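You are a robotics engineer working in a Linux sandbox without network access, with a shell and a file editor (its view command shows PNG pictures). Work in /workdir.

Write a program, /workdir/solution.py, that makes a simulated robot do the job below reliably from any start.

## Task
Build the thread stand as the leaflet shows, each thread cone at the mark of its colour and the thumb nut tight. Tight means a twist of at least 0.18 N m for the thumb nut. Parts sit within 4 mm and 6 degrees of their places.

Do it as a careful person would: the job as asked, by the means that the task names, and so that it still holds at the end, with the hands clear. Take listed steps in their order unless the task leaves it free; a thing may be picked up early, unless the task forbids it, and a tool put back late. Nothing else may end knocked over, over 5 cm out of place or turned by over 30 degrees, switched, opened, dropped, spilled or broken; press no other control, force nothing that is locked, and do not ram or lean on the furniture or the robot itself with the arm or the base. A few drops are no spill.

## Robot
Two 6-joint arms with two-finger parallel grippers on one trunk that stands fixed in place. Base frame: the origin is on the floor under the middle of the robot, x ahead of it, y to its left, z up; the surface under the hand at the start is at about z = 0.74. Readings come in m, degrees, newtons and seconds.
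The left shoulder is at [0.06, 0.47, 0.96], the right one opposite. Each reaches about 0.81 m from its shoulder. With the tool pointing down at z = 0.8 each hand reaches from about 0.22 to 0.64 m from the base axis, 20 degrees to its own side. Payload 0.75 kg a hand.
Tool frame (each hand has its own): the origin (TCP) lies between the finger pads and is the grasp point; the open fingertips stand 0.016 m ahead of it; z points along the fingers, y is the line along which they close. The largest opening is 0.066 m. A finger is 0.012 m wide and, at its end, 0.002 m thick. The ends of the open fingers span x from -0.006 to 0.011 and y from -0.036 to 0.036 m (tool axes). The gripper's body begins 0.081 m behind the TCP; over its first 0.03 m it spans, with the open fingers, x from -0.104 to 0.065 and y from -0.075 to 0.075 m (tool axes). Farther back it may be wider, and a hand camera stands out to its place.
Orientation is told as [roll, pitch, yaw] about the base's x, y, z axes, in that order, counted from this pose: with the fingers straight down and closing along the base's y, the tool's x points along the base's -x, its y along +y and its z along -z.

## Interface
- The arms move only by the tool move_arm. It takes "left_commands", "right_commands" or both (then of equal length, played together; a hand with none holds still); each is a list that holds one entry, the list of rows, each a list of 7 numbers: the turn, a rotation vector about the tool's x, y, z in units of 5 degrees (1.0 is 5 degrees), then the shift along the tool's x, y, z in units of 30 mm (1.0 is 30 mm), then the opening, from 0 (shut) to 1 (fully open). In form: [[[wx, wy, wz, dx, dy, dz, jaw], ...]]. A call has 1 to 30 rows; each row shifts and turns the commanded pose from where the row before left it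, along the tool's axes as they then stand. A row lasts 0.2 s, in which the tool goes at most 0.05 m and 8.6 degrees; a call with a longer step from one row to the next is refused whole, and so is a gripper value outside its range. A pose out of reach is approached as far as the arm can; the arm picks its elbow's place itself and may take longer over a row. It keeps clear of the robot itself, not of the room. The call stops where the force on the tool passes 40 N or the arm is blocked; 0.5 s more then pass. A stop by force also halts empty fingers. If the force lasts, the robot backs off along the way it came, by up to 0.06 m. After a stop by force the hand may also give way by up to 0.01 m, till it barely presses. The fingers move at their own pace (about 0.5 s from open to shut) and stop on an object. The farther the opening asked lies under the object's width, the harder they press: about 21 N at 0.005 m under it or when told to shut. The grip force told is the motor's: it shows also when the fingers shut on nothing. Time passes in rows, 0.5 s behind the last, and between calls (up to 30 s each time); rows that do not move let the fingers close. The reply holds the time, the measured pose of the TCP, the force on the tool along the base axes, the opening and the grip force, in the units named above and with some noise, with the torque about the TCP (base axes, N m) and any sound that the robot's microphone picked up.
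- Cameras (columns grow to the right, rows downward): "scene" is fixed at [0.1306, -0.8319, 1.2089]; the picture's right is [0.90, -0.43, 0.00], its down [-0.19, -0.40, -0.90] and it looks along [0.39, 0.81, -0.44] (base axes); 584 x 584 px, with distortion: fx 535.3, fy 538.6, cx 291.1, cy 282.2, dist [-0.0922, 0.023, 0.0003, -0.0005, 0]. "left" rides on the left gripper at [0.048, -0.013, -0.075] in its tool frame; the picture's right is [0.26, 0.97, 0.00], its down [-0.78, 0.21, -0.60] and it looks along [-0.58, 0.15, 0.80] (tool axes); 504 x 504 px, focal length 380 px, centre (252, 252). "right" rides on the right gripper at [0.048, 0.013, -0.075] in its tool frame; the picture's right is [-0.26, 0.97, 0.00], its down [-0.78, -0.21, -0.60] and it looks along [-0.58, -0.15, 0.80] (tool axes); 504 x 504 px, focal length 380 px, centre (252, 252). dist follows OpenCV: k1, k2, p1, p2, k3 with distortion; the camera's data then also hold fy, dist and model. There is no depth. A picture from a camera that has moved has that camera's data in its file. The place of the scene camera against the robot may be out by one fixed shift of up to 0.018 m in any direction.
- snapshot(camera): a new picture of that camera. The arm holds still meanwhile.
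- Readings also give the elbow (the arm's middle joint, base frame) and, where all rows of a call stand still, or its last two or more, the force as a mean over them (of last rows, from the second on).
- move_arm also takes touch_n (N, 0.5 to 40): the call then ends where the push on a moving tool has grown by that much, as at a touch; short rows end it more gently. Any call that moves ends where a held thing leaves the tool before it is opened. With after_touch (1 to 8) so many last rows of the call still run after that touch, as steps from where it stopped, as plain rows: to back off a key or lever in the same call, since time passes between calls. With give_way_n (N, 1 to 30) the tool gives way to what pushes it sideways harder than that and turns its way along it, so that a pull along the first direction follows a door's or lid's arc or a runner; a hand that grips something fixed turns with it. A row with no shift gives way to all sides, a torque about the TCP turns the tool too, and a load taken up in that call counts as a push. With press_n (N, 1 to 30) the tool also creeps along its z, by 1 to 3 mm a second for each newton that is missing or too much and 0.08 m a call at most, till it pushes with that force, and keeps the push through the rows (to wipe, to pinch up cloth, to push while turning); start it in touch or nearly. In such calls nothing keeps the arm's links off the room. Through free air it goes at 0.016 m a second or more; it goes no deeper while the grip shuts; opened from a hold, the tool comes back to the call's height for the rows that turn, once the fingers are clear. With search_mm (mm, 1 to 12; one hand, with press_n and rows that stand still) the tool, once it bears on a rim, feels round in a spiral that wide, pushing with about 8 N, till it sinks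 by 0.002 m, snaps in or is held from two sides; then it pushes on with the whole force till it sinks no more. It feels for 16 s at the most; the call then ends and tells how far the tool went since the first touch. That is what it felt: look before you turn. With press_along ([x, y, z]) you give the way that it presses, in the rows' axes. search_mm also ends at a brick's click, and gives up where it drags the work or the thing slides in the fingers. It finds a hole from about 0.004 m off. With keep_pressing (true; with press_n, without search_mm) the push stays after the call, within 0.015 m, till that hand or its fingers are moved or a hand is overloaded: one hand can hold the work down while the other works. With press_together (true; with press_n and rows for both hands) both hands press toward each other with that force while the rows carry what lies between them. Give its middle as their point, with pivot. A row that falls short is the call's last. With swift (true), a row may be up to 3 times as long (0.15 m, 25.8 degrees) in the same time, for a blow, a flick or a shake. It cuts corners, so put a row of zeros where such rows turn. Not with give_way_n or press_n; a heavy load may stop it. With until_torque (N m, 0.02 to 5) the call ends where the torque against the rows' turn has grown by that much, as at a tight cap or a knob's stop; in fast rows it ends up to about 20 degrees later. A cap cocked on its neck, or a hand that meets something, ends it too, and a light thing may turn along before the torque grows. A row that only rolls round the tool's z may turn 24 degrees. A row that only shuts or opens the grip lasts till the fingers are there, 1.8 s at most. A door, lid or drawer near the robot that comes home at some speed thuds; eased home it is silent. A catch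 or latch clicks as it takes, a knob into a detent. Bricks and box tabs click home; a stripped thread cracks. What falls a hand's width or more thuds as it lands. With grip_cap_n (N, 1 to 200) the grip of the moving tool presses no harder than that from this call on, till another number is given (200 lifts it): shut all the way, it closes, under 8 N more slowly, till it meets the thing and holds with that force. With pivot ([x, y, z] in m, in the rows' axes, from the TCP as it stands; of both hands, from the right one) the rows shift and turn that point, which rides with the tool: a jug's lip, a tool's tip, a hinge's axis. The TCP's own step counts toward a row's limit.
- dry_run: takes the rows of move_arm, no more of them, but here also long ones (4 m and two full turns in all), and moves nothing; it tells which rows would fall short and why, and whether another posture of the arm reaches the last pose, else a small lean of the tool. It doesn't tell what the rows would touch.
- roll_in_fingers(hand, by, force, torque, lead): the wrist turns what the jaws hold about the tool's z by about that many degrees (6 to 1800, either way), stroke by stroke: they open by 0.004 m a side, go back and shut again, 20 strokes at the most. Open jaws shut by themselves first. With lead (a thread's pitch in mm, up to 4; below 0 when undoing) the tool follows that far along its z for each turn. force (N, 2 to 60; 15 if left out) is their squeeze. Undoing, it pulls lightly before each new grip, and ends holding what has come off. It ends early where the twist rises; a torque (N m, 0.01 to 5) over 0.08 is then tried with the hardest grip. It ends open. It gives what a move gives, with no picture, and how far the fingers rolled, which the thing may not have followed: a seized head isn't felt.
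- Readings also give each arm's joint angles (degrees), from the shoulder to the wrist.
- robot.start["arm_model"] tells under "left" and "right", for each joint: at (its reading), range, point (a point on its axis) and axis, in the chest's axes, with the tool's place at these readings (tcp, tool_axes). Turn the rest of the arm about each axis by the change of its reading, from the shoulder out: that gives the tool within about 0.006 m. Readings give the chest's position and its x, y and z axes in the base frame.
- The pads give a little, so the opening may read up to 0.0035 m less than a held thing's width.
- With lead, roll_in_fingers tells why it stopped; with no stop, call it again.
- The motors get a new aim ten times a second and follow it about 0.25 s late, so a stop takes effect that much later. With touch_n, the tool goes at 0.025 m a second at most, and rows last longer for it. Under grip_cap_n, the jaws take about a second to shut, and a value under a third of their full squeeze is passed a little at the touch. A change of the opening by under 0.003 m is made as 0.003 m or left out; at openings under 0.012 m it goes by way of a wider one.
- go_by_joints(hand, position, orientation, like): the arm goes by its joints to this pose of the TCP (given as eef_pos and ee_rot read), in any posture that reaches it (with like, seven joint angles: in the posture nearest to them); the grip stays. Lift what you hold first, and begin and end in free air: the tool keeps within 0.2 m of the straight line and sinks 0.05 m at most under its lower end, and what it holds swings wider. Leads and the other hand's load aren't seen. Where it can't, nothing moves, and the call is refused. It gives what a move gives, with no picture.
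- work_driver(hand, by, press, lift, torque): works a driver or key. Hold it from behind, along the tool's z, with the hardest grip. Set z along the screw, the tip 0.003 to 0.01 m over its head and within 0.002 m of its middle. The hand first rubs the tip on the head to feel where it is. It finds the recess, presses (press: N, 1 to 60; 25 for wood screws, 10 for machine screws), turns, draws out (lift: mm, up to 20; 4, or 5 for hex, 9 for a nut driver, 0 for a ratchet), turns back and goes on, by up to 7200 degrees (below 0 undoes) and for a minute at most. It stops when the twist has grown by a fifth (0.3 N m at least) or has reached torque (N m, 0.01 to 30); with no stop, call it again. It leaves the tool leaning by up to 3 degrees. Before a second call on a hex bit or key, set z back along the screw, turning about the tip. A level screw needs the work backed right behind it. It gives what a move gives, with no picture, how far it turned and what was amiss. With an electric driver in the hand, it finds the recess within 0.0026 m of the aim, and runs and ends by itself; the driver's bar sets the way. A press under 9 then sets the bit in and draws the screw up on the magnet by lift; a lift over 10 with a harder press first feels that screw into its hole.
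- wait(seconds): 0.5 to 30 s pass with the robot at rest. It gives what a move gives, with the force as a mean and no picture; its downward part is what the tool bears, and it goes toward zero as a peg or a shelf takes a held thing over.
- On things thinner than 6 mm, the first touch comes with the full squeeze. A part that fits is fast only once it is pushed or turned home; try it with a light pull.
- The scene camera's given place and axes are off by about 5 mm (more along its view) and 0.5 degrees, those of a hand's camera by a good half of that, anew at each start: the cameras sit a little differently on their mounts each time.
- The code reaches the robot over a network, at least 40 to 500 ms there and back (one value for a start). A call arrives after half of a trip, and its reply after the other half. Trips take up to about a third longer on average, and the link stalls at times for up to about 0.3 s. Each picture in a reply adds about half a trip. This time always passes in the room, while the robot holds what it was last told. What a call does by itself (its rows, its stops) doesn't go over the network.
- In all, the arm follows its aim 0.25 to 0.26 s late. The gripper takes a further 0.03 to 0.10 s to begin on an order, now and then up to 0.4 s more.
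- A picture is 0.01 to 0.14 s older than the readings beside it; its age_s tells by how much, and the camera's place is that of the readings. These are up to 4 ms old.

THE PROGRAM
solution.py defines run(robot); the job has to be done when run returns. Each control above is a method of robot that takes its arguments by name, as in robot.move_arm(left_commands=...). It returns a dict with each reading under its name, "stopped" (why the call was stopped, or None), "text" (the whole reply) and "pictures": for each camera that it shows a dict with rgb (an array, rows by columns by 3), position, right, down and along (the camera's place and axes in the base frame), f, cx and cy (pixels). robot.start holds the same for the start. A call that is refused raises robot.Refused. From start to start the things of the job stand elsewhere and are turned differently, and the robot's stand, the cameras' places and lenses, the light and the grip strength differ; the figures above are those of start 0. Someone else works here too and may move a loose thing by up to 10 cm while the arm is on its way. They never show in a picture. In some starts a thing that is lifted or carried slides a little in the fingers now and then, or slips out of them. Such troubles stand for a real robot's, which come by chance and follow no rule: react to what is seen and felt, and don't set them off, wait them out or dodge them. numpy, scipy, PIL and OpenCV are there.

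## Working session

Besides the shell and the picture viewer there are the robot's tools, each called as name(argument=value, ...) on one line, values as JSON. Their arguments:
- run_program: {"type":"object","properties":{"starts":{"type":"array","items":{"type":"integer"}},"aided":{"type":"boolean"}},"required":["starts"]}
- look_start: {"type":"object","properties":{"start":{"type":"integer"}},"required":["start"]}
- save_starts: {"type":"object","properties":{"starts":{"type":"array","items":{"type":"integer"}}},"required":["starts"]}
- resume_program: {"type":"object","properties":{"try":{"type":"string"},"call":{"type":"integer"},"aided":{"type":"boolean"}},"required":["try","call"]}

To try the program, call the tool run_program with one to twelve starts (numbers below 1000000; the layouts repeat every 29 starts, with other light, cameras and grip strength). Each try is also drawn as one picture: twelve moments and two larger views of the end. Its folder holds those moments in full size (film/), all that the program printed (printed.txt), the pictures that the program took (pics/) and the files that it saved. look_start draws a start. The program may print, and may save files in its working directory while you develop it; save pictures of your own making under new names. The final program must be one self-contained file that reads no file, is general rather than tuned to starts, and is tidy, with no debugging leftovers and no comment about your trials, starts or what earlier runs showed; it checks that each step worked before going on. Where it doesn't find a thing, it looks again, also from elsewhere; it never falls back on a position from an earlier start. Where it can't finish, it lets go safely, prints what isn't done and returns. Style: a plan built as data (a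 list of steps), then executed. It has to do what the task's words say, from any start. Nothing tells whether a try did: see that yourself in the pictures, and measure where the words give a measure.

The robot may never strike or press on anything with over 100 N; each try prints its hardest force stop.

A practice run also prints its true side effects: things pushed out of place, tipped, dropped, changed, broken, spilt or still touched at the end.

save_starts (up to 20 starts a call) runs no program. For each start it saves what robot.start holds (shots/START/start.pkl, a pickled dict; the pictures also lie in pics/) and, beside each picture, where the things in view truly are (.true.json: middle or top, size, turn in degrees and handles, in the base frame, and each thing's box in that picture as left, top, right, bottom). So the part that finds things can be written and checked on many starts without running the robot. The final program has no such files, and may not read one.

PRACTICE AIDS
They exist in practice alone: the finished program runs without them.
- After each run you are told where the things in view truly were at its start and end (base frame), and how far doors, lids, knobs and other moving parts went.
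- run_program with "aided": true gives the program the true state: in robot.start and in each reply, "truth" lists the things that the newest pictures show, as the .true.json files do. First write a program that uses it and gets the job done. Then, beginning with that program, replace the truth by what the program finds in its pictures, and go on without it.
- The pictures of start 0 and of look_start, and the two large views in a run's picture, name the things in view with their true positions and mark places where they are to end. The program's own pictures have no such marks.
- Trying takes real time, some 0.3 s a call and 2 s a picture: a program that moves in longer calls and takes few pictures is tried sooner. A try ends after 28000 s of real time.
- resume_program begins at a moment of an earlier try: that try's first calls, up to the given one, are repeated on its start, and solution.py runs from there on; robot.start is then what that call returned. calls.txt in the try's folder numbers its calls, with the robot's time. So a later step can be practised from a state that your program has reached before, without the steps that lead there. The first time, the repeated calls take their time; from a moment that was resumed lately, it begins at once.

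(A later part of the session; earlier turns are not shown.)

```bash
cd /workdir && cat src/45_arm.py src/50_world.py src/60_find.py
```

```text
# ------------------------------------------------------------------ moving an arm

class Trouble(Exception):
    """A step did not work; it may be tried again."""


class Arm:
    """One arm, moved in true (calibrated) terms, with its sag and friction allowed for."""

    def __init__(self, robot, hand, calibration):
        self.robot, self.hand, self.calibration = robot, hand, calibration
        self.jaw, self.held, self.in_hand = 1.0, None, None
        self.home = joints_for(hand, tool_pose([0.3, 0.45 * SIDE[hand], 1.05], 0, 0))
        self.read(robot.start)
        self.aim, self.bias, self.adrift = self.motors, np.zeros(6), False

    def read(self, reply):
        self.reply, self.width = reply, reply[self.hand + '_width']
        self.motors = joints_for(self.hand, read_pose(reply, self.hand))

    @property
    def pose(self):
        return self.calibration.tool(self.hand, self.motors)

    @property
    def q(self):
        return joints_for(self.hand, self.pose)

    @property
    def part(self):
        """The pose of what the fingers hold."""
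        return self.pose @ self.in_hand

    @property
    def empty(self):
        return self.width < 2 * MM

    def balls(self, width=None):
        """The gripper and what it holds, as balls in the tool's frame."""
        balls = body_balls(max(self.width, self.jaw * FULL_OPENING) if width is None or self.held else width)
        return np.r_[balls, carry_balls(self.in_hand, self.held.kind.shape.balls())] if self.held else balls

    def to_motors(self, q):
        return self.calibration.motors(self.hand, forward(self.hand, q)[0])

    def aims(self, path, wrench=np.zeros(6)):
        """Motor aims that take the true joints along a path, pushing with `wrench` at the TCP."""
        aims, reached, lead = [], self.motors, np.zeros(6)
        for q, load in zip(path, np.broadcast_to(wrench, (len(path), 6))):
            q = self.to_motors(q)
            moving = abs(q - reached) > 0.05 * DEG
            lead = np.where(moving, PLAY * np.sign(q - reached), lead)
            reached = np.where(moving, q, reached)
            torques = jacobian(self.hand, q).T @ load - weight_torques(self.hand, q)
            aims.append(reached + lead + self.bias + torques / STIFFNESS)
        return aims

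    def rows(self, aims, splits=None):
        """The rows of move_arm for a list of aims, and the aim that each row ends at."""
        rows, ends, at = [], [], self.aim
        for aim in aims:
            T0 = forward(self.hand, at)[0]
            step = gap(T0, forward(self.hand, aim)[0])
            n = splits or int(max(norm(step[:3]) / 0.04, norm(step[3:]) / (7 * DEG))) + 1
            for k in range(1, n + 1):
                ends.append(at + (aim - at) * k / n)
                T1 = forward(self.hand, ends[-1])[0]
                d, T0 = inv(T0) @ T1, T1
                rows.append(np.r_[turn_of(d[:3, :3]) / (5 * DEG), d[:3, 3] / 0.03, self.jaw].tolist())
            at = aim
        return rows, ends

    def note(self, reply, aim):
        """Takes in the reply to a call that should have ended at `aim`."""
        self.read(reply)
        self.aim = self.motors.copy() if reply['stopped'] else aim

    def take(self, reply, aim):
        self.note(reply, aim)
        if reply['stopped']:
            raise Trouble(f"the {self.hand} arm was stopped: {reply['stopped']}")
        if 'out of reach' in reply['text']:
            self.aim, self.adrift = self.aims([self.q])[0], True
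            raise Trouble(f'the {self.hand} arm was at the end of its reach')

    def send(self, aims):
        rows, ends = self.rows(aims)
        for i in range(0, len(rows), 30):
            reply = self.robot.move_arm(**{self.hand + '_commands': [rows[i:i + 30]]})
            self.take(reply, ends[i:i + 30][-1])

    def follow(self, path, free=True, wrench=np.zeros(6)):
        """Goes along a path of true joint angles. In free air it learns from what it falls short."""
        goal = self.to_motors(path[-1])
        asked = abs(goal - self.motors) > 0.05 * DEG
        self.send(self.aims(path, wrench))
        if free:
            self.bias = np.clip(self.bias + 0.6 * asked * (goal - self.motors), -1.5 * DEG, 1.5 * DEG)

    def go_by_joints(self, motors):
        """From any posture to these motor angles; this also tells exactly what is commanded."""
        T = forward(self.hand, motors)[0]
        like = np.insert(motors / DEG * ([-1, 1, 1, -1, 1, -1] if self.hand == 'left' else 1), 2, 0)
        angles = Rotation.from_matrix(T[:3, :3] @ FINGERS_DOWN).as_euler('xyz', degrees=True)
        self.note(self.robot.go_by_joints(hand=self.hand, position=T[:3, 3].tolist(),
                                          orientation=angles.tolist(), like=like.tolist()), motors)
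        self.adrift = False

    def straight(self, goal, step, start=None):
        """Joint angles along a straight line of the tool."""
        start = self.pose if start is None else start
        move = gap(start, goal)
        n = int(max(norm(move[:3]) / step, norm(move[3:]) / (4 * DEG))) + 1
        poses = [nudged(start, move * k / n) for k in range(1, n + 1)]
        path = [joints_for(self.hand, T) for T in poses]
        if max(norm(wrist_of(self.hand, T)) for T in poses) > REACH + 6 * MM or not in_range(path[-1], 3 * DEG):
            raise Trouble(f'out of the {self.hand} arm\'s reach')
        return path

    def line(self, goal, step=10 * MM, **options):
        self.follow(self.straight(goal, step), **options)

    def settle(self, goal, point=(0, 0, 0), within=0.9 * MM, height=1.5 * MM, lean=0.8 * DEG, tries=10):
        """Brings a point that rides with the tool to its place, in the end by the wrist alone."""
        for _ in range(tries):
            pose = self.pose
            shift = lever(pose[:3, :3] @ point)
            miss = np.r_[carry(goal, point) - carry(pose, point), gap(pose, goal)[3:]]
            if norm(miss[:2]) < within and abs(miss[2]) < height and norm(miss[3:]) < lean:
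                break
            weights = 1 / np.r_[within / 5, within / 5, height / 2, [lean / 2] * 3]
            J = weights[:, None] * (shift @ jacobian(self.hand, self.q))
            ease = np.diag((np.array([0.1, 0.12, 0.12, 0.6, 0.6, 1.0]) * DEG) ** -2.0)
            if norm(miss[:3]) > 3 * MM or abs(miss[2]) > height or norm(miss[3:]) > lean:
                ease = ease / 100
            self.follow([self.q + np.linalg.solve(J.T @ J + ease, J.T @ (weights * miss))])
        return norm((carry(goal, point) - carry(self.pose, point))[:2])

    def grip(self, width):
        self.jaw = float(np.clip(width / FULL_OPENING, 0, 1))
        self.take(self.robot.move_arm(**{self.hand + '_commands': [[[0.0] * 6 + [self.jaw]] * 3]}), self.aim)

    def grips(self, kind):
        """Whether the fingers stand as they do on a part of this kind."""
        return abs(self.width - (kind.width - 1.2) * MM) < 3.5 * MM

    def roll(self, angle, **options):
        """Turns the last joint alone; gives the torque against the turn, or None if that or a slip ended it."""
        n = int(abs(angle) / (12 * DEG)) + 1
        rows = [[0.0, 0.0, angle / n / (5 * DEG), 0.0, 0.0, 0.0, self.jaw]] * n
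        reply = self.robot.move_arm(**{self.hand + '_commands': [rows]}, **options)
        if any(cause in (reply['stopped'] or '') for cause in ('torque', 'left the tool')):
            return self.note(reply, self.aim)
        self.take(reply, self.aim + np.eye(6)[5] * angle)
        return -np.sign(angle) * self.pose[:3, 2] @ reply[self.hand + '_torque']

    def push(self, poses, force):
        """Takes the held part through some poses while it is pushed down along its axis."""
        tools = [pose @ inv(self.in_hand) for pose in poses]
        wrench = np.r_[-UP, np.cross(tools[-1][:3, :3] @ self.in_hand[:3, 3], -UP)]
        self.follow([joints_for(self.hand, T) for T in tools], False, np.reshape(force, (-1, 1)) * wrench)

    def look(self):
        picture = self.robot.snapshot(camera=self.hand)['pictures'][self.hand]
        axes = Rotation.from_matrix(np.transpose([picture[k] for k in ('right', 'down', 'along')]))
        tool = frame(picture['position'], axes.as_matrix()) @ inv(camera_mount(self.hand))
        self.motors = joints_for(self.hand, tool)
        blind = finger_mask(self.calibration.mount(self.hand), self.width)
        return self.calibration.place(View(picture, self.hand, self.motors, blind))

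# ------------------------------------------------------------------ the table, and ways through it

TRUNK = Shape(100).block(oblong(700, 1600, 0, -155), oblong(700, 1600, 825, -155), 'any')


@dataclass(eq=False)
class Thing:
    kind: Kind
    pose: np.ndarray
    host: object = None      # the rack or the base, if it sits in one
    seat: object = None      # the place in the stand that it was brought to
    held: bool = False
    lost: bool = False
    fitted: bool = False     # whether it was seen to sit at its seat

    @property
    def place(self):
        return self.pose[:3, 3]

    @property
    def upright(self):
        return self.pose[2, 2] > 0.97 and self.place[2] < TABLE + 7 * MM

    @property
    def loose(self):
        return self.kind.width > 0 and not self.host and not self.held


class World:
    """What stands where, and collision-free ways for the arms."""

    def __init__(self):
        self.things, self.table, self.marks, self.known = [], None, None, False

    def all(self, name):
        return [thing for thing in self.things if thing.kind.name == name]

    def one(self, name):
        return self.all(name)[0]

    def group(self, thing):
        """A thing and all that sits in it."""
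        return [other for other in self.things if thing in (other, other.host)]

    def shape_of(self, thing):
        shape = Shape()
        for member in self.group(thing):
            shape.add(member.kind.shape, inv(thing.pose) @ member.pose)
        return shape

    def shift(self, thing, pose):
        move = pose @ inv(thing.pose)
        for member in self.group(thing):
            member.pose = move @ member.pose

    def solids_of(self, things):
        return [solid for thing in things if not thing.held for solid in thing.kind.shape.solids_at(thing.pose)]

    def solids(self, skip=()):
        """All that an arm could hit. Until the parts are known, the room that they may take counts too."""
        solids = [box((-1, -1, 0), (1.5, 1, TABLE - 5 * MM)), *TRUNK.solids]
        if not self.known:
            solids += [box((0, -1, 0), (1, 1, 0.89))]
        if not self.all('leaflet'):
            solids += [box((0.52, -0.25, 0), (1, 0.36, 1.02))]
        return solids + self.walls() + self.solids_of(thing for thing in self.things if thing not in skip)

    def walls(self, margin=0.0):
        back = self.one('base').place[0] + 0.27 if self.all('base') else 0.67
        back, left = (back, 0.59) if self.table is None else self.table[1]
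        return [box((back - margin, -1, 0), (2, 1, 2)), box((-1, left - margin, 0), (2, 2, 2))]

    def on_table(self, points, margin=0.0):
        least, most = self.table
        return ((points[..., :2] > least + margin) & (points[..., :2] < most - margin)).all(-1)

    def room(self, hand, path, balls, skip=()):
        """The least clearance of the arm at each point of a path."""
        every = np.concatenate([arm_balls(hand, q, balls) for q in path])
        return clearance(every, self.solids(skip)).reshape(len(path), -1).min(1)

    def route(self, arm, goal):
        """A path from where the arm is to the joint angles `goal`, slow where room is scarce."""
        hand, balls, start = arm.hand, arm.balls(), arm.q
        ends = [forward(hand, q)[0] for q in (start, goal)]

        def rise(T, height):
            """The way straight up from T, drawing in where the reach runs out."""
            way = []
            for dz in np.arange(height - T[2, 3], 0.004, -0.02)[::-1]:
                up = raised(T, dz)
                w = wrist_of(hand, up)
                up[:2, 3] -= unit(w[:2]) * max(0, norm(w[:2]) - np.sqrt(REACH ** 2 - w[2] ** 2))
                way.append(joints_for(hand, up))
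                way[-1][4] = min(way[-1][4], LIMITS[4, 1] - 7 * DEG)
            return way

        lowest, best = min(T[2, 3] for T in ends), (np.inf,)
        for height, via in [(h, []) for h in (0, lowest + 0.03, 0.9, 0.94, 0.98, 1.02, 1.06, 1.11, 1.16)] + \
                           [(h, [arm.home]) for h in (0.94, 1.0, 1.06, 1.14)]:
            corners = [start, *rise(ends[0], height), *via, *rise(ends[1], height)[::-1], goal]
            path = [start] + [a + (b - a) * t for a, b in zip(corners, corners[1:])
                              for t in np.linspace(0, 1, int(abs(b - a) @ JOINT_LEVERS / 0.012) + 2)[1:]]
            way = np.r_[0, np.cumsum(abs(np.diff(path, axis=0)) @ JOINT_LEVERS)]
            if way[-1] < best[0] and all(in_range(q, 4 * DEG) for q in corners[1:-1]):
                room = self.room(hand, path, balls)
                tools = np.array([forward(hand, q)[0] for q in path])
                low = ramp((tools[1:, 2, :3] @ balls[:, :3].T).min(1) + tools[1:, 2, 3], TABLE + 0.12, TABLE + 0.1)
                cost = np.diff(way) @ (1 + 300 * np.exp(-room[1:] / (4.5 * MM)))
                cost += 3 * low @ norm(np.diff(tools[:, :2, 3], axis=0), axis=1)
                if cost < best[0] and room.min() > min(2 * MM, room[0] - 2 * MM, room[-1] - 2 * MM):
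                    best = cost, room, way, path
        if best[0] == np.inf:
            raise Trouble(f'no free way for the {hand} arm')
        _, room, way, path = best
        rows = np.r_[0, np.cumsum(np.diff(way) / np.clip(room[1:], 0.012, 0.035 if arm.held else 0.05))]
        ticks = np.linspace(0, rows[-1], int(rows[-1]) + 2)[1:]
        return list(np.transpose([np.interp(ticks, rows, joint) for joint in np.transpose(path)])) + [goal]

    def go(self, arm, pose):
        arm.follow(self.route(arm, joints_for(arm.hand, pose)))

    def go_home(self, arm):
        if abs(arm.q - arm.home).max() > 5 * DEG:
            arm.follow(self.route(arm, arm.home))

    def screens(self, skip=()):
        return [(TRUNK, np.eye(4))] + [(t.kind.shape, t.pose) for t in self.things if t not in skip]

    def viewpoints(self, arm, target, distance, rng, steep=65 * DEG, skip=(), count=150):
        """Free poses of the tool from which its camera sees a point, the most fitting first."""
        hand, mount, found = arm.hand, camera_mount(arm.hand), []
        for _ in range(count):
            swing, tilt = rng.uniform(-70, 70) * DEG, rng.uniform(-40, 45) * DEG
            far = distance * rng.uniform(0.9, 1.5)
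            T = tool_pose(target, bearing(hand, target) + swing, tilt)
            sight = T[:3, :3] @ mount[:3, :3] @ unit(np.array([0, -0.27, 1]))
            T[:3, 3] -= T[:3, :3] @ mount[:3, 3] + sight * far
            q = reachable(hand, T)
            if q is not None and T[0, 3] > 0.21:
                cost = 2 * abs(np.arcsin(-sight[2]) - steep) + 2 * far / distance + 0.3 * abs(swing)
                found.append((cost + rng.uniform(0, 0.5), T, q))
        balls = arm.balls(FULL_OPENING)
        for _, T, q in sorted(found, key=first):
            eye = (T @ mount)[:3, 3]
            if self.room(hand, [q], balls)[0] > 0.015 and not any(
                    shape.hides(carry(inv(pose), eye), carry(inv(pose), target[None]))[0]
                    for shape, pose in self.screens(skip)):
                yield T


# ------------------------------------------------------------------ finding things

ON_TABLE = spread(10, 1.0, 0.3, 8)
FOUND, SURE = 0.55, 0.68     # shares of a part's edges that have to show where they are expected
PITCH = 3 * MM


def locate(view, shape, guess, off=12 * MM, cov=ON_TABLE):
    """Fits a part that is expected within `off` of a guess."""
    reach = int(np.clip(off * view.focal / norm(view.pose[:3, 3] - guess[:3, 3]), 6, 60))
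    return Fit(view, shape, guess, cov, view.sweep(shape, guess, reach)[0])


def best_views(views, shape, pose):
    """Up to three pictures that show most of a part."""
    sizes = [view.outline(shape, pose)[4].sum() for view in views]
    return [views[i] for i in np.argsort(sizes)[::-1][:3] if sizes[i] > max(14, 0.45 * max(sizes))]


def agreement(views, shape, pose):
    return float(np.mean(sorted(Fit(view, shape, pose, spread(2, 1, 0.3, 1)).support for view in views)[-2:]))


def confirm(views, shape, guess, off=12 * MM):
    """Fits a part that rests on the table; gives the support that it has in the pictures, and its pose."""
    views = best_views(views, shape, guess)
    if not views:
        return 0.0, guess
    best = max((locate(view, shape, guess, off) for view in views), key=lambda fit: fit.count * fit.support)
    return agreement(views, shape, best.pose), best.pose


def triangulate(views, shape, guess):
    """The same for a part that may lean on something: each picture narrows down what the last left open."""
    views = best_views(views, shape, guess)
    if len(views) < 2:
        return 0.0, guess
    fit = locate(views[0], shape, guess, 8 * MM, spread(8, 7, 8, 8))
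    for view in views[1:] + views:
        fit = Fit(view, shape, fit.pose, fit.cov + spread(0.3, 0.3, 0.3, 0.3), reaches=(8, 5, 3, 2, 1.5))
    return agreement(views, shape, fit.pose), fit.pose


def rods(view, kind, count):
    """The ends, in pixels, of the likeliest pairs of lines that a slender part's shaft may have drawn."""
    scale = view.focal / norm(view.at_height([view.centre[0], SIZE * 0.35], TABLE + 0.015) - view.pose[:3, 3])
    half, side = 0.047 * scale, abs(kind.shape.data[0, :2]).max() * scale
    known = np.ones((SIZE, SIZE), np.float32)
    for shape, pose in view.screens:
        for uv in view.outline(shape, pose)[1]:
            cv2.circle(known, np.int32(np.round(uv)), 3, 0.3, -1)
    slopes = [cv2.GaussianBlur(slope * known, (0, 0), 1.0) for slope in view.slopes()]
    best, angles = np.zeros((2, SIZE, SIZE), np.float32)
    v, u = np.ogrid[(slice(-int(1.3 * half), int(1.3 * half) + 1),) * 2]
    for angle in np.arange(90) * 2 * DEG:
        along, across = abs(u * np.cos(angle) + v * np.sin(angle)), v * np.cos(angle) - u * np.sin(angle)
        slope, length = slopes[heading(np.array([[-np.sin(angle), np.cos(angle)]]))[0]], np.sign(half - along)
        lines = [np.float32(ramp(abs(across - offset), 1.5, 0.5) * length) for offset in (-side, side)]
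        score = np.minimum(*(cv2.filter2D(slope, -1, line, borderType=cv2.BORDER_CONSTANT) for line in lines))
        angles[score > best], best = angle, np.maximum(score, best)
    for _ in range(count):
        row, col = np.unravel_index(best.argmax(), best.shape)
        cv2.circle(best, (int(col), int(row)), int(half / 2), 0, -1)
        yield [col, row] + np.outer([-half, half], [np.cos(angles[row, col]), np.sin(angles[row, col])])


def fallen_rods(views, kind):
    """Poses at which a slender part may lie, on the table or across what stands there."""
    slides = np.arange(-16, 17, 2)[:, None] * MM
    for view, others in [(view, [other for other in views if other is not view]) for view in views[-2:]]:
        for ends in rods(view, kind, 3):
            options = []
            for heights, order in product(product((5, 16, 26, 36), repeat=2), (1, -1) if kind.turns else (1,)):
                foot, head = (view.at_height(end, TABLE + h * MM) for end, h in zip(ends[::order], heights))
                pose = laid((foot + head) / 2 - 0.048 * unit(head - foot), head - foot)
                scores = sum(seer.scan(kind.shape, pose, slides * pose[:3, 2]) for seer in [view] + others[-3:])
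                options.append((scores.max(), pose @ frame(slides[scores.argmax()] * UP)))
            yield max(options, key=first)[1]


def hunches(views, kind, area, count, rest=np.eye(4), yaws=None, solids=None):
    """Poses at which a map of the table, as drawn from the pictures, shows a part's colour and cross-section.

    `rest` is the part's pose over the table, before it is turned and shifted.
    """
    level = carry(rest, UP * kind.level * MM)[2]
    span = int(norm(carry(rest, kind.shape.data[:, :3])[:, :2], axis=1).max() / PITCH) + 5
    xs, ys = (np.arange(a - 5 * PITCH, b + 5 * PITCH, PITCH) for a, b in zip(*area))
    grid = cells(xs, ys, TABLE + level)
    total, seen = np.zeros((2, len(grid)))
    for view in views:
        framed = view.frames(grid)
        sight = view.pose[:3, 3] - grid[framed]
        weight = ramp(unit(sight)[:, 2], 0.35, 0.7) / (sight ** 2).sum(1)
        total[framed] += weight * sample(view.paint(kind.paint), view.project(grid[framed]))
        seen[framed] += weight
    painted = ((total + 0.1) / (seen + 0.5)).reshape(len(xs), -1).astype(np.float32)
    if yaws is None:
        yaws = np.arange(0, 2 * np.pi / kind.turns, min(2 / span, 0.4)) if kind.turns else [0]
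    offsets, scores = np.arange(-span, span + 1) * PITCH, []
    for yaw in yaws:
        spots = carry(inv(rest), cells(offsets, offsets, level) @ rot_z(yaw))
        away = clearance(np.c_[spots, np.zeros(len(spots))], solids or kind.shape.solids).reshape(len(offsets), -1)
        inside, ring = away <= 0, (away > 4 * MM) & (away < 12 * MM)
        scores.append(cv2.filter2D(painted, -1, np.float32(inside / inside.sum() - ring / ring.sum())))
    best, score, found = np.argmax(scores, 0), np.max(scores, 0), []
    score[:5] = score[-5:] = score[:, :5] = score[:, -5:] = 0
    while len(found) < count and score.max() > 0.12:
        i, j = np.unravel_index(score.argmax(), score.shape)
        found.append(frame([xs[i], ys[j], TABLE], rot_z(yaws[best[i, j]])) @ rest)
        score[np.hypot(*np.ogrid[-i:len(xs) - i, -j:len(ys) - j]) < 7] = 0
    return found


def fit_base(view, guess, reach=40):
    """Fits the base in a picture whose camera may still be off by some degrees."""
    shape, eye, axis, best = KINDS['base'].shape, view.pose[:3, 3], view.pose[:3, 2], None
    for depth, roll in [(d, r) for d in (0, -0.012, 0.012) for r in (0, -3, 3)]:
        start = nudged(frame(eye), np.r_[axis * depth, axis * roll * DEG]) @ frame(-eye) @ guess
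        start = view.sweep(shape, start, reach, 2, level=False)[0]
        fit = Fit(view, shape, guess, spread(30, 1, 0.1, 8), start, (8, 6, 5, 4, 3, 2, 1.5, 1.2, 1.2))
        if best is None or fit.support > best.support:
            best = fit
        if best.support > 0.82:
            break
    return best


def search_base(view):
    shape = KINDS['base'].shape
    grid = cells(np.arange(0.28, 0.7, 0.06), np.arange(-0.2, 0.33, 0.06), TABLE)
    grid = grid[view.frames(grid + 12 * MM * UP)]
    found = [view.sweep(shape, frame(p, rot_z(yaw * DEG)), 40, 2.5) for p in grid for yaw in range(-15, 16, 6)]
    found = [item for item in found if view.outline(shape, item[0])[4].sum() > 120]
    fits = [fit_base(view, pose, 12) for pose, _ in sorted(found, key=lambda item: -item[1])[:4]]
    return max(fits, key=lambda fit: fit.support, default=None)


def table_outline(views):
    """The corners of the rectangle in which the pictures show wood."""
    xs, ys = np.arange(0.1, 1.0, 0.004), np.arange(-0.75, 0.85, 0.004)
    grid = cells(xs, ys, TABLE)
    votes, seen = np.zeros(len(grid)), np.zeros(len(grid))
    for view in views:
        shown = view.frames(grid) & (unit(view.pose[:3, 3] - grid)[:, 2] > 0.4)
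        votes += shown * (sample(view.paint('table'), view.project(grid)) - 0.45)
        seen += shown
    wood = (votes / np.maximum(seen, 1)).reshape(len(xs), len(ys))

    def edge(values, profile, length):
        return values[np.argmax(np.convolve(profile, np.ones(round(length / 0.004)), 'valid'))] - 0.002

    front = edge(xs, wood[:, (abs(ys) > 0.2) & (abs(ys) < 0.5)].sum(1), TABLE_SIZE[0])
    right = edge(ys, wood[(xs > front) & (xs < front + TABLE_SIZE[0])].sum(0), TABLE_SIZE[1])
    return np.array([front, right]), np.array([front, right]) + TABLE_SIZE
```

```bash
cd /workdir && cat src/65_watch.py src/70_grasp.py
```

```text
class Watch:
    """Finds the things with the hand cameras, and keeps the world up to date."""

    SURVEY = [(0.33, 0.14, 0), (0.25, 0.26, 0), (0.33, 0.42, 0), (0.52, 0.38, 0.08), (0.64, 0.46, 0.03), (0.68, 0.3, 0.03), (0.5, 0.24, 0)]

    def __init__(self, world, arms, calibration):
        self.world, self.arms, self.calibration = world, arms, calibration
        self.rng, self.views = np.random.default_rng(0), []

    def look_at(self, arm, target, distance, steep=68 * DEG, skip=()):
        """A list of one picture of a point, or an empty one if the arm has no sight of it."""
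        pose = next(self.world.viewpoints(arm, target, distance, self.rng, steep, skip), None)
        return [] if pose is None else self.look_from(arm, pose)

    def look_from(self, arm, pose):
        self.use(arm)
        self.world.go(arm, pose)
        return [arm.look()]

    def use(self, arm):
        """Makes room for an arm."""
        for other in self.arms.values():
            if other is not arm:
                self.world.go_home(other)

    def nearer(self, point):
        """The arm to look at a point with: an empty one, on that side if possible."""
        return min(self.arms.values(), key=lambda arm: (bool(arm.held), -point[1] * SIDE[arm.hand]))

    def calibrate(self, arm, pictures):
        """Pictures the base from the poses that tell most about the arm's errors."""
        calibration, world, hand, good = self.calibration, self.world, arm.hand, 0
        self.use(arm)
        for _ in range(pictures + 8):
            if calibration.sightings:
                base = world.one('base').pose
                poses = [pose for y in (-0.06, 0, 0.06) for pose in islice(world.viewpoints(
                    arm, carry(base, [-0.02, y, 0.02]), 0.26, self.rng, self.rng.uniform(35, 85) * DEG,
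                    world.all('base')), 15)]
            else:
                middle = np.array([0.47, 0.07, TABLE]) + self.rng.uniform(-0.03, 0.03, 3)
                poses = list(islice(world.viewpoints(arm, middle, 0.28, self.rng), 1))
            if not poses:
                continue
            world.go(arm, max(poses, key=lambda pose: np.linalg.slogdet(
                calibration.doubt(hand, joints_for(hand, pose)) + 4 * calibration.SCATTER)[1]))
            view = arm.look()
            calibration.add_fingers(view)
            calibration.place(view).screens = world.screens(world.all('base'))
            fit = fit_base(view, base, 55) if calibration.sightings else None
            if fit is None or fit.support < 0.75:
                fit = search_base(view)
            if fit and fit.support > 0.75 and fit.count > 150:
                calibration.add(hand, view.motors, fit)
                if not world.all('base'):
                    world.things.append(Thing(KINDS['base'], fit.pose))
                world.shift(world.one('base'), calibration.base())
                self.views.append(view)
                good += 1
            if good == pictures:
                return
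        raise Trouble(f'the {hand} camera does not find the base')

    def survey(self):
        """Finds the table's edges and everything on it."""
        world, fresh = self.world, []
        for hand, arm in self.arms.items():
            for x, y, z in self.SURVEY:
                fresh += self.look_at(arm, np.array([x, y * SIDE[hand] + 0.03, TABLE + z]), 0.33)
        views = [self.calibration.place(view) for view in self.views] + fresh
        world.table = table_outline(fresh)
        for _ in range(10):
            for kind in KINDS.values():
                while kind.stands and len(world.all(kind.name)) < kind.count and self.enter(views, kind):
                    pass
            missing = [kind for kind in KINDS.values() if len(world.all(kind.name)) < kind.count]
            if not missing:
                world.known, world.marks, self.views = True, self.read_marks(views), []
                return
            for kind in (missing[0], missing[-1]):
                views += self.look_where_unseen(views, world.table, kind)
        raise Trouble('not found: ' + ', '.join(kind.name for kind in missing))

    def look_where_unseen(self, views, area, kind):
        """One more picture: the one that adds most to what the pictures so far show of an area."""
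        world, rng, screens = self.world, self.rng, self.world.screens()
        grid = cells(*(np.arange(a + 0.008, b, 0.02) for a, b in zip(*area)), TABLE + kind.level * MM)
        grid = grid[clearance(np.c_[grid, np.zeros(len(grid))], world.solids_of(world.things)) > 0.005]
        need = 0.1 ** sum(Camera(view.pose, view.blind, screens).covers(grid) for view in views) * np.ones(len(grid))
        options = []
        empty = [arm for arm in self.arms.values() if not arm.held]
        for target, arm in product(rng.choice(grid, 5, p=need / need.sum()), empty):
            mount = camera_mount(arm.hand)
            blind = finger_mask(mount, FULL_OPENING)
            options += [(Camera(pose @ mount, blind, screens).covers(grid) @ need, arm, pose)
                        for pose in islice(world.viewpoints(arm, target, 0.26, rng, rng.uniform(55, 90) * DEG), 3)]
        return self.look_from(*max(options, key=first)[1:]) if options else []

    def enter(self, views, kind):
        """Adds one more thing of a kind to the world, if the pictures show one."""
        world = self.world
        things = [Thing(kind, np.eye(4))]
        if kind.name == 'rack':
            things += [Thing(KINDS[name], hole, things[0]) for name, hole in rack_holes()]
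        world.things += things
        if not self.spot(views, things[0], world.table):
            del world.things[-len(things):]
        return things[0] in world.things

    def guesses(self, views, thing, area):
        """Poses at which a thing may stand as it should."""
        kind = thing.kind
        if kind.name == 'leaflet':
            return hunches(views, kind, (area[0] + [0.2, 0.3], area[1] - [0.1, 0.3]), 4,
                           yaws=np.arange(-16, 17) * DEG, solids=[box((0, -0.21, -1), (0.012, 0.21, 1))])
        if kind.name == 'base':
            return hunches(views, kind, area, 4, yaws=yaw_of(thing.pose) + np.arange(-30, 31, 2) * DEG)
        if kind.name == 'rack':
            return self.rack_guesses(views, thing, area)
        if not kind.stands:
            return [self.world.one('rack').pose @ hole for name, hole in rack_holes() if name == kind.name]
        return hunches(views, kind, area, 5 + 3 * kind.count)

    def rack_guesses(self, views, rack, area):
        """The rack is found by the black parts of the masts in it, which also tell how it is turned."""
        masts = [mast for mast in self.world.group(rack) if mast.kind.paint == 'black']
        tops = [[(pose[:3, 3], inv(mast.pose) @ rack.pose)
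                 for pose in hunches(views, mast.kind, area, 4, frame(UP * RACK_FLOOR * MM), [0])] for mast in masts]
        options = [(*top, yaw_of(rack.pose)) for top in sum(tops, [])]
        for (upper, _), (lower, seat) in product(*tops) if len(masts) == 2 else ():
            if abs(norm(upper - lower) - 0.045) < 0.012:
                options.insert(0, (lower, seat, np.arctan2(*(upper - lower)[:2] * [-1, 1])))
        return [frame(p, rot_z(yaw + more * DEG)) @ seat for more in (0, -6, 6, -12, 12) for p, seat, yaw in options]

    def mishaps(self, views, kind, area):
        """Poses at which a part may have come to rest after a fall."""
        if not kind.stands:
            return fallen_rods(views, kind)
        rests = [raised(rest, height) for rest in (kind.lying, np.eye(4)) if rest is not None for height in (0, 0.016)]
        return [pose for rest in rests for pose in hunches(
            views, kind, area, 3, rest, np.arange(24) * 15 * DEG if rest[2, 2] < 0.5 else None)]

    def likeliest(self, views, thing, area):
        """The pose, apart from all other things, at which the pictures best show one like this; and how well."""
        world, group = self.world, self.world.group(thing)
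        shape, best = world.shape_of(thing), (0.0, None)
        others = world.solids_of(other for other in world.things if other not in group
                                 and (thing.kind.stands or other.kind.name != 'rack'))
        for view in views:
            view.screens = world.screens(group)
        core = np.array([[*solid.pose[:3, 3], solid.half.min() / 2] for solid in shape.solids])

        def free(pose):
            balls = carry_balls(pose, core)
            return clearance(balls, others).min() > 0 and balls[:, 2].min() > TABLE and world.on_table(balls).any()

        for guess in filter(free, self.guesses(views, thing, area)):
            support, pose = confirm(views, shape, guess)
            if 0.35 < support < 0.8:
                support, pose = max((support, pose), confirm(views, shape, pose, 20 * MM), key=first)
            best = max(best, (support * free(pose), pose), key=first)
            if best[0] > 0.8:
                break
        if best[0] < SURE and thing.lost and thing.kind.width:
            for guess in self.mishaps(views, thing.kind, area):
                support, pose = triangulate(views, shape, guess)
                pose = pose if thing.kind.turns else laid(pose[:3, 3], pose[:3, 2])
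                best = max(best, ((support - 0.05) * free(pose), pose), key=first)
        return best

    def spot(self, views, thing, area):
        """Moves a thing to where the pictures show it. A doubtful sighting gets a closer look."""
        support, pose = self.likeliest(views, thing, area)
        if FOUND - 0.07 < support < SURE:
            middle = carry(pose, thing.kind.shape.data[:, :3].mean(0))
            views += self.look_at(self.nearer(middle), middle, 0.24, skip=self.world.group(thing))
            support, pose = self.likeliest(views, thing, area)
        if support > FOUND:
            self.world.shift(thing, pose)
            thing.host = self.world.one('rack') if thing.upright and not thing.kind.stands else None
        return support > FOUND

    def read_marks(self, views):
        """The colour of the mark at each boss."""
        base, votes = self.world.one('base').pose, np.zeros((4, 4))
        for view, (i, (_, y)) in product(views, enumerate(BOSSES)):
            view.screens = self.world.screens(self.world.all('base'))
            patch = carry(base, cells(np.array([-58, -55, -52]), y + np.array([-22, -15, 15, 22]), 12) * MM)
            uv = view.project(patch[view.shows(patch)])
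            votes[i] += [sample(view.paint(colour), uv).sum() for colour in COLOURS]
        order = max(permutations(range(4)), key=lambda order: votes[range(4), order].sum())
        return [COLOURS[i] for i in order]

    def fit(self, view, thing, off=8 * MM):
        """Fits a thing on the table, with all that sits in it, near its last place. None if it is out of sight."""
        world = self.world
        view.screens, view.lenience = world.screens(world.group(thing)), 0.45
        shape, guess = world.shape_of(thing), levelled(thing.pose) if thing.upright else thing.pose
        fit = locate(view, shape, guess, off)
        if fit.support > FOUND and fit.count > 14:
            world.shift(thing, fit.pose)
            return True
        return False if view.outline(shape, guess)[4].sum() > 26 else None

    def fit_loose(self, view, shape, guess, cov, poses, shifts):
        """Fits a part near a guess, or else near that one of many poses and shifts which suits much better."""
        fit = Fit(view, shape, guess, cov, reaches=(7, 5, 3, 2, 1.5))
        scores = [view.scan(shape, pose, shifts) * (1 - 0.15 * norm(gap(guess, pose)[3:]) ** 0.5 - 3 * norm(shifts, axis=1))
                  for pose in poses]
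        i, j = np.unravel_index(np.argmax(scores), np.shape(scores))
        other = Fit(view, shape, nudged(poses[i], np.r_[shifts[j], 0, 0, 0]), cov, reaches=(4, 3, 2, 1.5))
        return other if other.support > fit.support + 0.07 else fit

    def fit_alone(self, view, thing, cov, rise=0.0):
        """Fits a part that sits on its mate, up to `rise` higher than thought."""
        view.screens, view.lenience = self.world.screens([thing]), 0.6
        shifts = np.arange(0, rise + MM, MM)[:, None] * UP
        fit = self.fit_loose(view, thing.kind.shape, thing.pose, cov, [thing.pose], shifts)
        if fit.support > FOUND and fit.count > 8:
            thing.pose = fit.pose
        return thing.pose is fit.pose

    def fit_held(self, view, arm):
        """Measures how a part sits between the fingers, where it may have slid or swung."""
        def swung(most, step):
            return [frame(PAD, rot_y(a * DEG)) @ frame(-PAD) @ arm.in_hand for a in range(-most, most + 1, step)]

        own = copy(view)
        own.pose, own.doubt = self.calibration.mount(arm.hand), self.calibration.SCATTER
        own.screens, own.lenience = [], 0.7
        shift = lever(arm.in_hand[:3, 3] - PAD)
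        cov = shift @ np.diag(np.r_[np.array([1.5, 0.3, 2]) * MM, np.array([0.7, 3, 1]) * DEG] ** 2) @ shift.T
        kind, axis = arm.held.kind, arm.in_hand[:3, 2]
        shifts = np.array(list(product(range(-26, 27), range(-6, 7)))) @ [axis, np.cross(axis, [0, 1, 0])] * MM
        fit = self.fit_loose(own, kind.shape, arm.in_hand, cov, swung(26, 2), shifts)
        if fit.support < FOUND + 0.05:
            spins = [frame(R=rot_z(spin)) for spin in np.arange(-44, 45, 4) * DEG] if kind.turns == 4 else []
            poses = swung(90, 3) + [pose @ spin for pose in swung(4, 4) for spin in spins]
            wide = self.fit_loose(own, kind.shape, arm.in_hand, cov, poses, shifts)
            fit = wide if wide.support > fit.support + 0.1 else fit
        if fit.support > FOUND:
            arm.in_hand = fit.pose
        arm.held.pose = arm.part
        return fit.support > FOUND

    def search(self, thing):
        """Looks for a thing that is not at its last place: first around it, then farther off."""
        world, last = self.world, np.r_[thing.place[:2], TABLE]
        world.shift(thing, levelled(thing.pose))
        skip, world.known = world.group(thing), False
        try:
            for span, pictures in ((0.13, 4), (0.3, 6), (1.0, 12)):
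                area = np.maximum(last[:2] - span, world.table[0]), np.minimum(last[:2] + span, world.table[1])
                views = self.look_at(self.nearer(last), last, 0.28, skip=skip)
                for _ in range(pictures):
                    if self.spot(views, thing, area):
                        thing.lost = False
                        return
                    views += self.look_where_unseen(views, area, thing.kind)
        finally:
            world.known = True
        raise Trouble(f'the {thing.kind.name} is not to be found')


# ------------------------------------------------------------------ choosing grips

TILTS = np.array([0, 10, 20, 28, 35, 42, 50, 60, 70]) * DEG
HOVER = 0.05
Grip = namedtuple('Grip', 'cost tool')


def alike(kind, pose):
    """All poses in which a part looks as it does in this one."""
    turns = kind.turns or 24
    poses = [pose @ frame(R=rot_z(2 * np.pi * k / turns)) for k in range(turns)]
    if kind.name == 'pin' and pose[2, 2] < 0.7:
        poses += [turned @ frame(UP * kind.top, rot_y(np.pi)) for turned in poses]
    return poses


def opening_for(kind):
    return min(kind.width * MM + 0.014, FULL_OPENING)


def hover_for(kind):
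    """How far over its grip the tool stands well clear of a part."""
    return max(HOVER, kind.top - kind.grip * MM + 0.035)


def tools_on(kind, pose, tilt, side=0.0):
    """The poses in which the tool grips a part, with its fingertips just clear of what that rests on."""
    grip = tool_pose(UP * kind.grip * MM, side, tilt) @ frame(-PAD * [kind.name != 'thumb nut', 1, 1])
    floor = carry(pose, kind.shape.data[:, :3])[:, 2].min() + min(1.5, kind.width / 16) * MM
    fingers, tools = np.concatenate(finger_hulls(kind.width * MM)), []
    for tool in (turned @ grip for turned in alike(kind, pose)):
        rise = max(0, floor - carry(tool, fingers)[:, 2].min())
        if rise < 10 * MM and (pose[2, 2] > 0.7 or abs(tool[2, 1]) < 0.13):
            tools.append(raised(tool, rise))
    return tools


class Planner:
    """Chooses arms, grips and places to put things down."""

    def __init__(self, world):
        self.world, self.failed = world, []       # tool poses at which the last tries went wrong

    def easiest(self, hand, tools, lift, balls, skip):
        """Of some tool poses, the one that the arm works at best, from there up to `lift` above it."""
        options, best = [], Grip(np.inf, None)
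        for tool in tools:
            path = [reachable(hand, tool)]
            path += [reachable(hand, raised(tool, lift))] if path[0] is not None else []
            if path[-1] is not None:
                stretch = max(norm(wrist_of(hand, raised(tool, h))) for h in (0, lift))
                cost = (np.arccos(np.clip(-tool[2, 2], -1, 1)) / (30 * DEG) + abs(path[0][3]) / (50 * DEG)
                        + abs(path[0][5]) / (150 * DEG) + ramp(stretch, 0.56, REACH) + ramp(stretch, 0.3, 0.2))
                cost += 3 * sum(norm(gap(tool, other) * [1, 1, 1, 0.1, 0.1, 0.1]) < 0.04 for other in self.failed)
                options.append((cost, tool, path))
        for cost, tool, path in sorted(options, key=first):
            if cost >= best.cost:
                break
            room = self.world.room(hand, path, balls, skip).min()
            cost += 3 * ramp(room, 9 * MM, 2 * MM) * (tool[2, 3] > TABLE + 0.03 or room < 4 * MM)
            cost += 4 * ramp(clearance(arm_balls(hand, path[0], balls), TRUNK.solids).min(), 0.03, 0.012)
            if room > 2 * MM and cost < best.cost:
                best = Grip(cost, tool)
        return best

    def grips(self, thing, pose, lift=None, only=None, skip=()):
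        """The best tool pose for each way (hand, tilt, side) to hold a part that has this pose."""
        kind, grips = thing.kind, {}
        balls = body_balls(opening_for(kind))
        sides = np.arange(4 if kind.turns == 1 else 1) * np.pi / 2
        for way in only or product(SIDE, TILTS, sides):
            hand, tilt, side = way
            if norm(pose[:3, 3] - shoulder(hand)) < 0.9:
                tools = tools_on(kind, pose, tilt, side)
                grip = self.easiest(hand, tools, lift or hover_for(kind), balls, [thing, *skip])
                if grip.tool is not None:
                    grips[way] = grip
        return grips

    def hindrances(self, things):
        """The fewest loose parts that keep the hands from one of these, and the room that the hand needs."""
        loose, options = [other for other in self.world.things if other.loose], []
        for thing in things:
            for (hand, _, _), grip in self.grips(thing, thing.pose, skip=loose).items():
                balls = arm_balls(hand, joints_for(hand, grip.tool), body_balls(opening_for(thing.kind)))
                near = [other for other in loose if other is not thing
                        and clearance(balls, self.world.solids_of([other])).min() < 6 * MM]
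                if near:
                    options.append((grip.cost + 3 * len(near), near, Solid(thing.pose, np.full(3, 0.13), True)))
        return min(options, key=first, default=(0, [], None))[1:]

    @staticmethod
    def match(here, there):
        """The way to hold a part that suits two places best, and its cost."""
        return min(((here[way].cost + there[way].cost, way) for way in here if way in there),
                   default=(np.inf, None))

    def spots(self, thing, keep_out=()):
        """Free places for a part on the table: upright if it can stand, else lying."""
        world, kind = self.world, thing.kind
        others = world.solids_of(other for other in world.things if other is not thing) + list(keep_out)
        others += world.walls(0.03)
        rest = np.eye(4) if kind.stands else kind.lying
        balls, spots = carry_balls(rest, kind.shape.balls(0)), []
        for p in cells(*(np.arange(a + 0.04, b - 0.03, 0.03) for a, b in zip(*world.table)), TABLE):
            for yaw in np.arange(1 if kind.stands and kind.turns != 1 else 8) * np.pi / 4:
                placed = carry_balls(frame(p, rot_z(yaw)), balls)
                if norm(p - thing.place) > 0.05 and world.on_table(placed, 0.02 if kind.stands else 0.06).all():
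                    room = clearance(placed, others).min()
                    if room > 0.02:
                        spots.append((frame(p, rot_z(yaw)) @ rest, room))
        return spots

    def stopover(self, thing, here, there, keep_out=()):
        """A place to put a part down, and how to hold it, such that it can best be taken on from there."""
        kind, spots, best = thing.kind, self.spots(thing, keep_out), (np.inf, None, None)
        turning, ample = kind.turns == 1 or not kind.stands, max(0.05, min(kind.top, 0.09))
        for giver, taker in product({way[0] for way in here}, {way[0] for way in there} or SIDE):
            def bother(spot):
                far = max(norm((spot[0][:3, 3] - shoulder(hand))[:2]) for hand in (giver, taker))
                move = gap(thing.pose, spot[0])
                return (max(far, 0.45) - 2 * min(spot[1], ample) + 0.2 * norm(move[:3])
                        + 0.02 * norm(move[3:]) * (kind.turns == 1))

            ways = {way for way in here if way[0] == giver} | {way for way in there if way[0] == taker}
            ranked, enough = sorted(spots, key=bother), 40 if turning else 10
            for pose, room in ranked[:enough] + ranked[enough:13 * enough:12]:
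                between = self.grips(thing, pose, only=ways)
                cost, way = self.match(here, between)
                cost += min(self.match(between, there)[0], 20 + 20 * norm(pose[:3, 3] - shoulder(taker)))
                cost += 2 * ramp(room, ample, 0.02)
                if cost < best[0]:
                    best = cost, pose, way
        if best[1] is None:
            raise Trouble(f'no place to put the {kind.name} down')
        return best[1:]

    def release_pose(self, arm, pose, lift):
        """The tool pose at which the held part has this pose, or one like it."""
        kind = arm.held.kind
        tools = [turned @ inv(arm.in_hand) for turned in alike(kind, pose)]
        tools = [tool for tool in tools if pose[2, 2] > 0.7 or abs(tool[2, 1]) < 0.13]
        tool = self.easiest(arm.hand, tools, lift, body_balls(opening_for(kind)), [arm.held]).tool
        if tool is None:
            raise Trouble(f'the {kind.name} cannot be brought to its place as it is held')
        return tool
```

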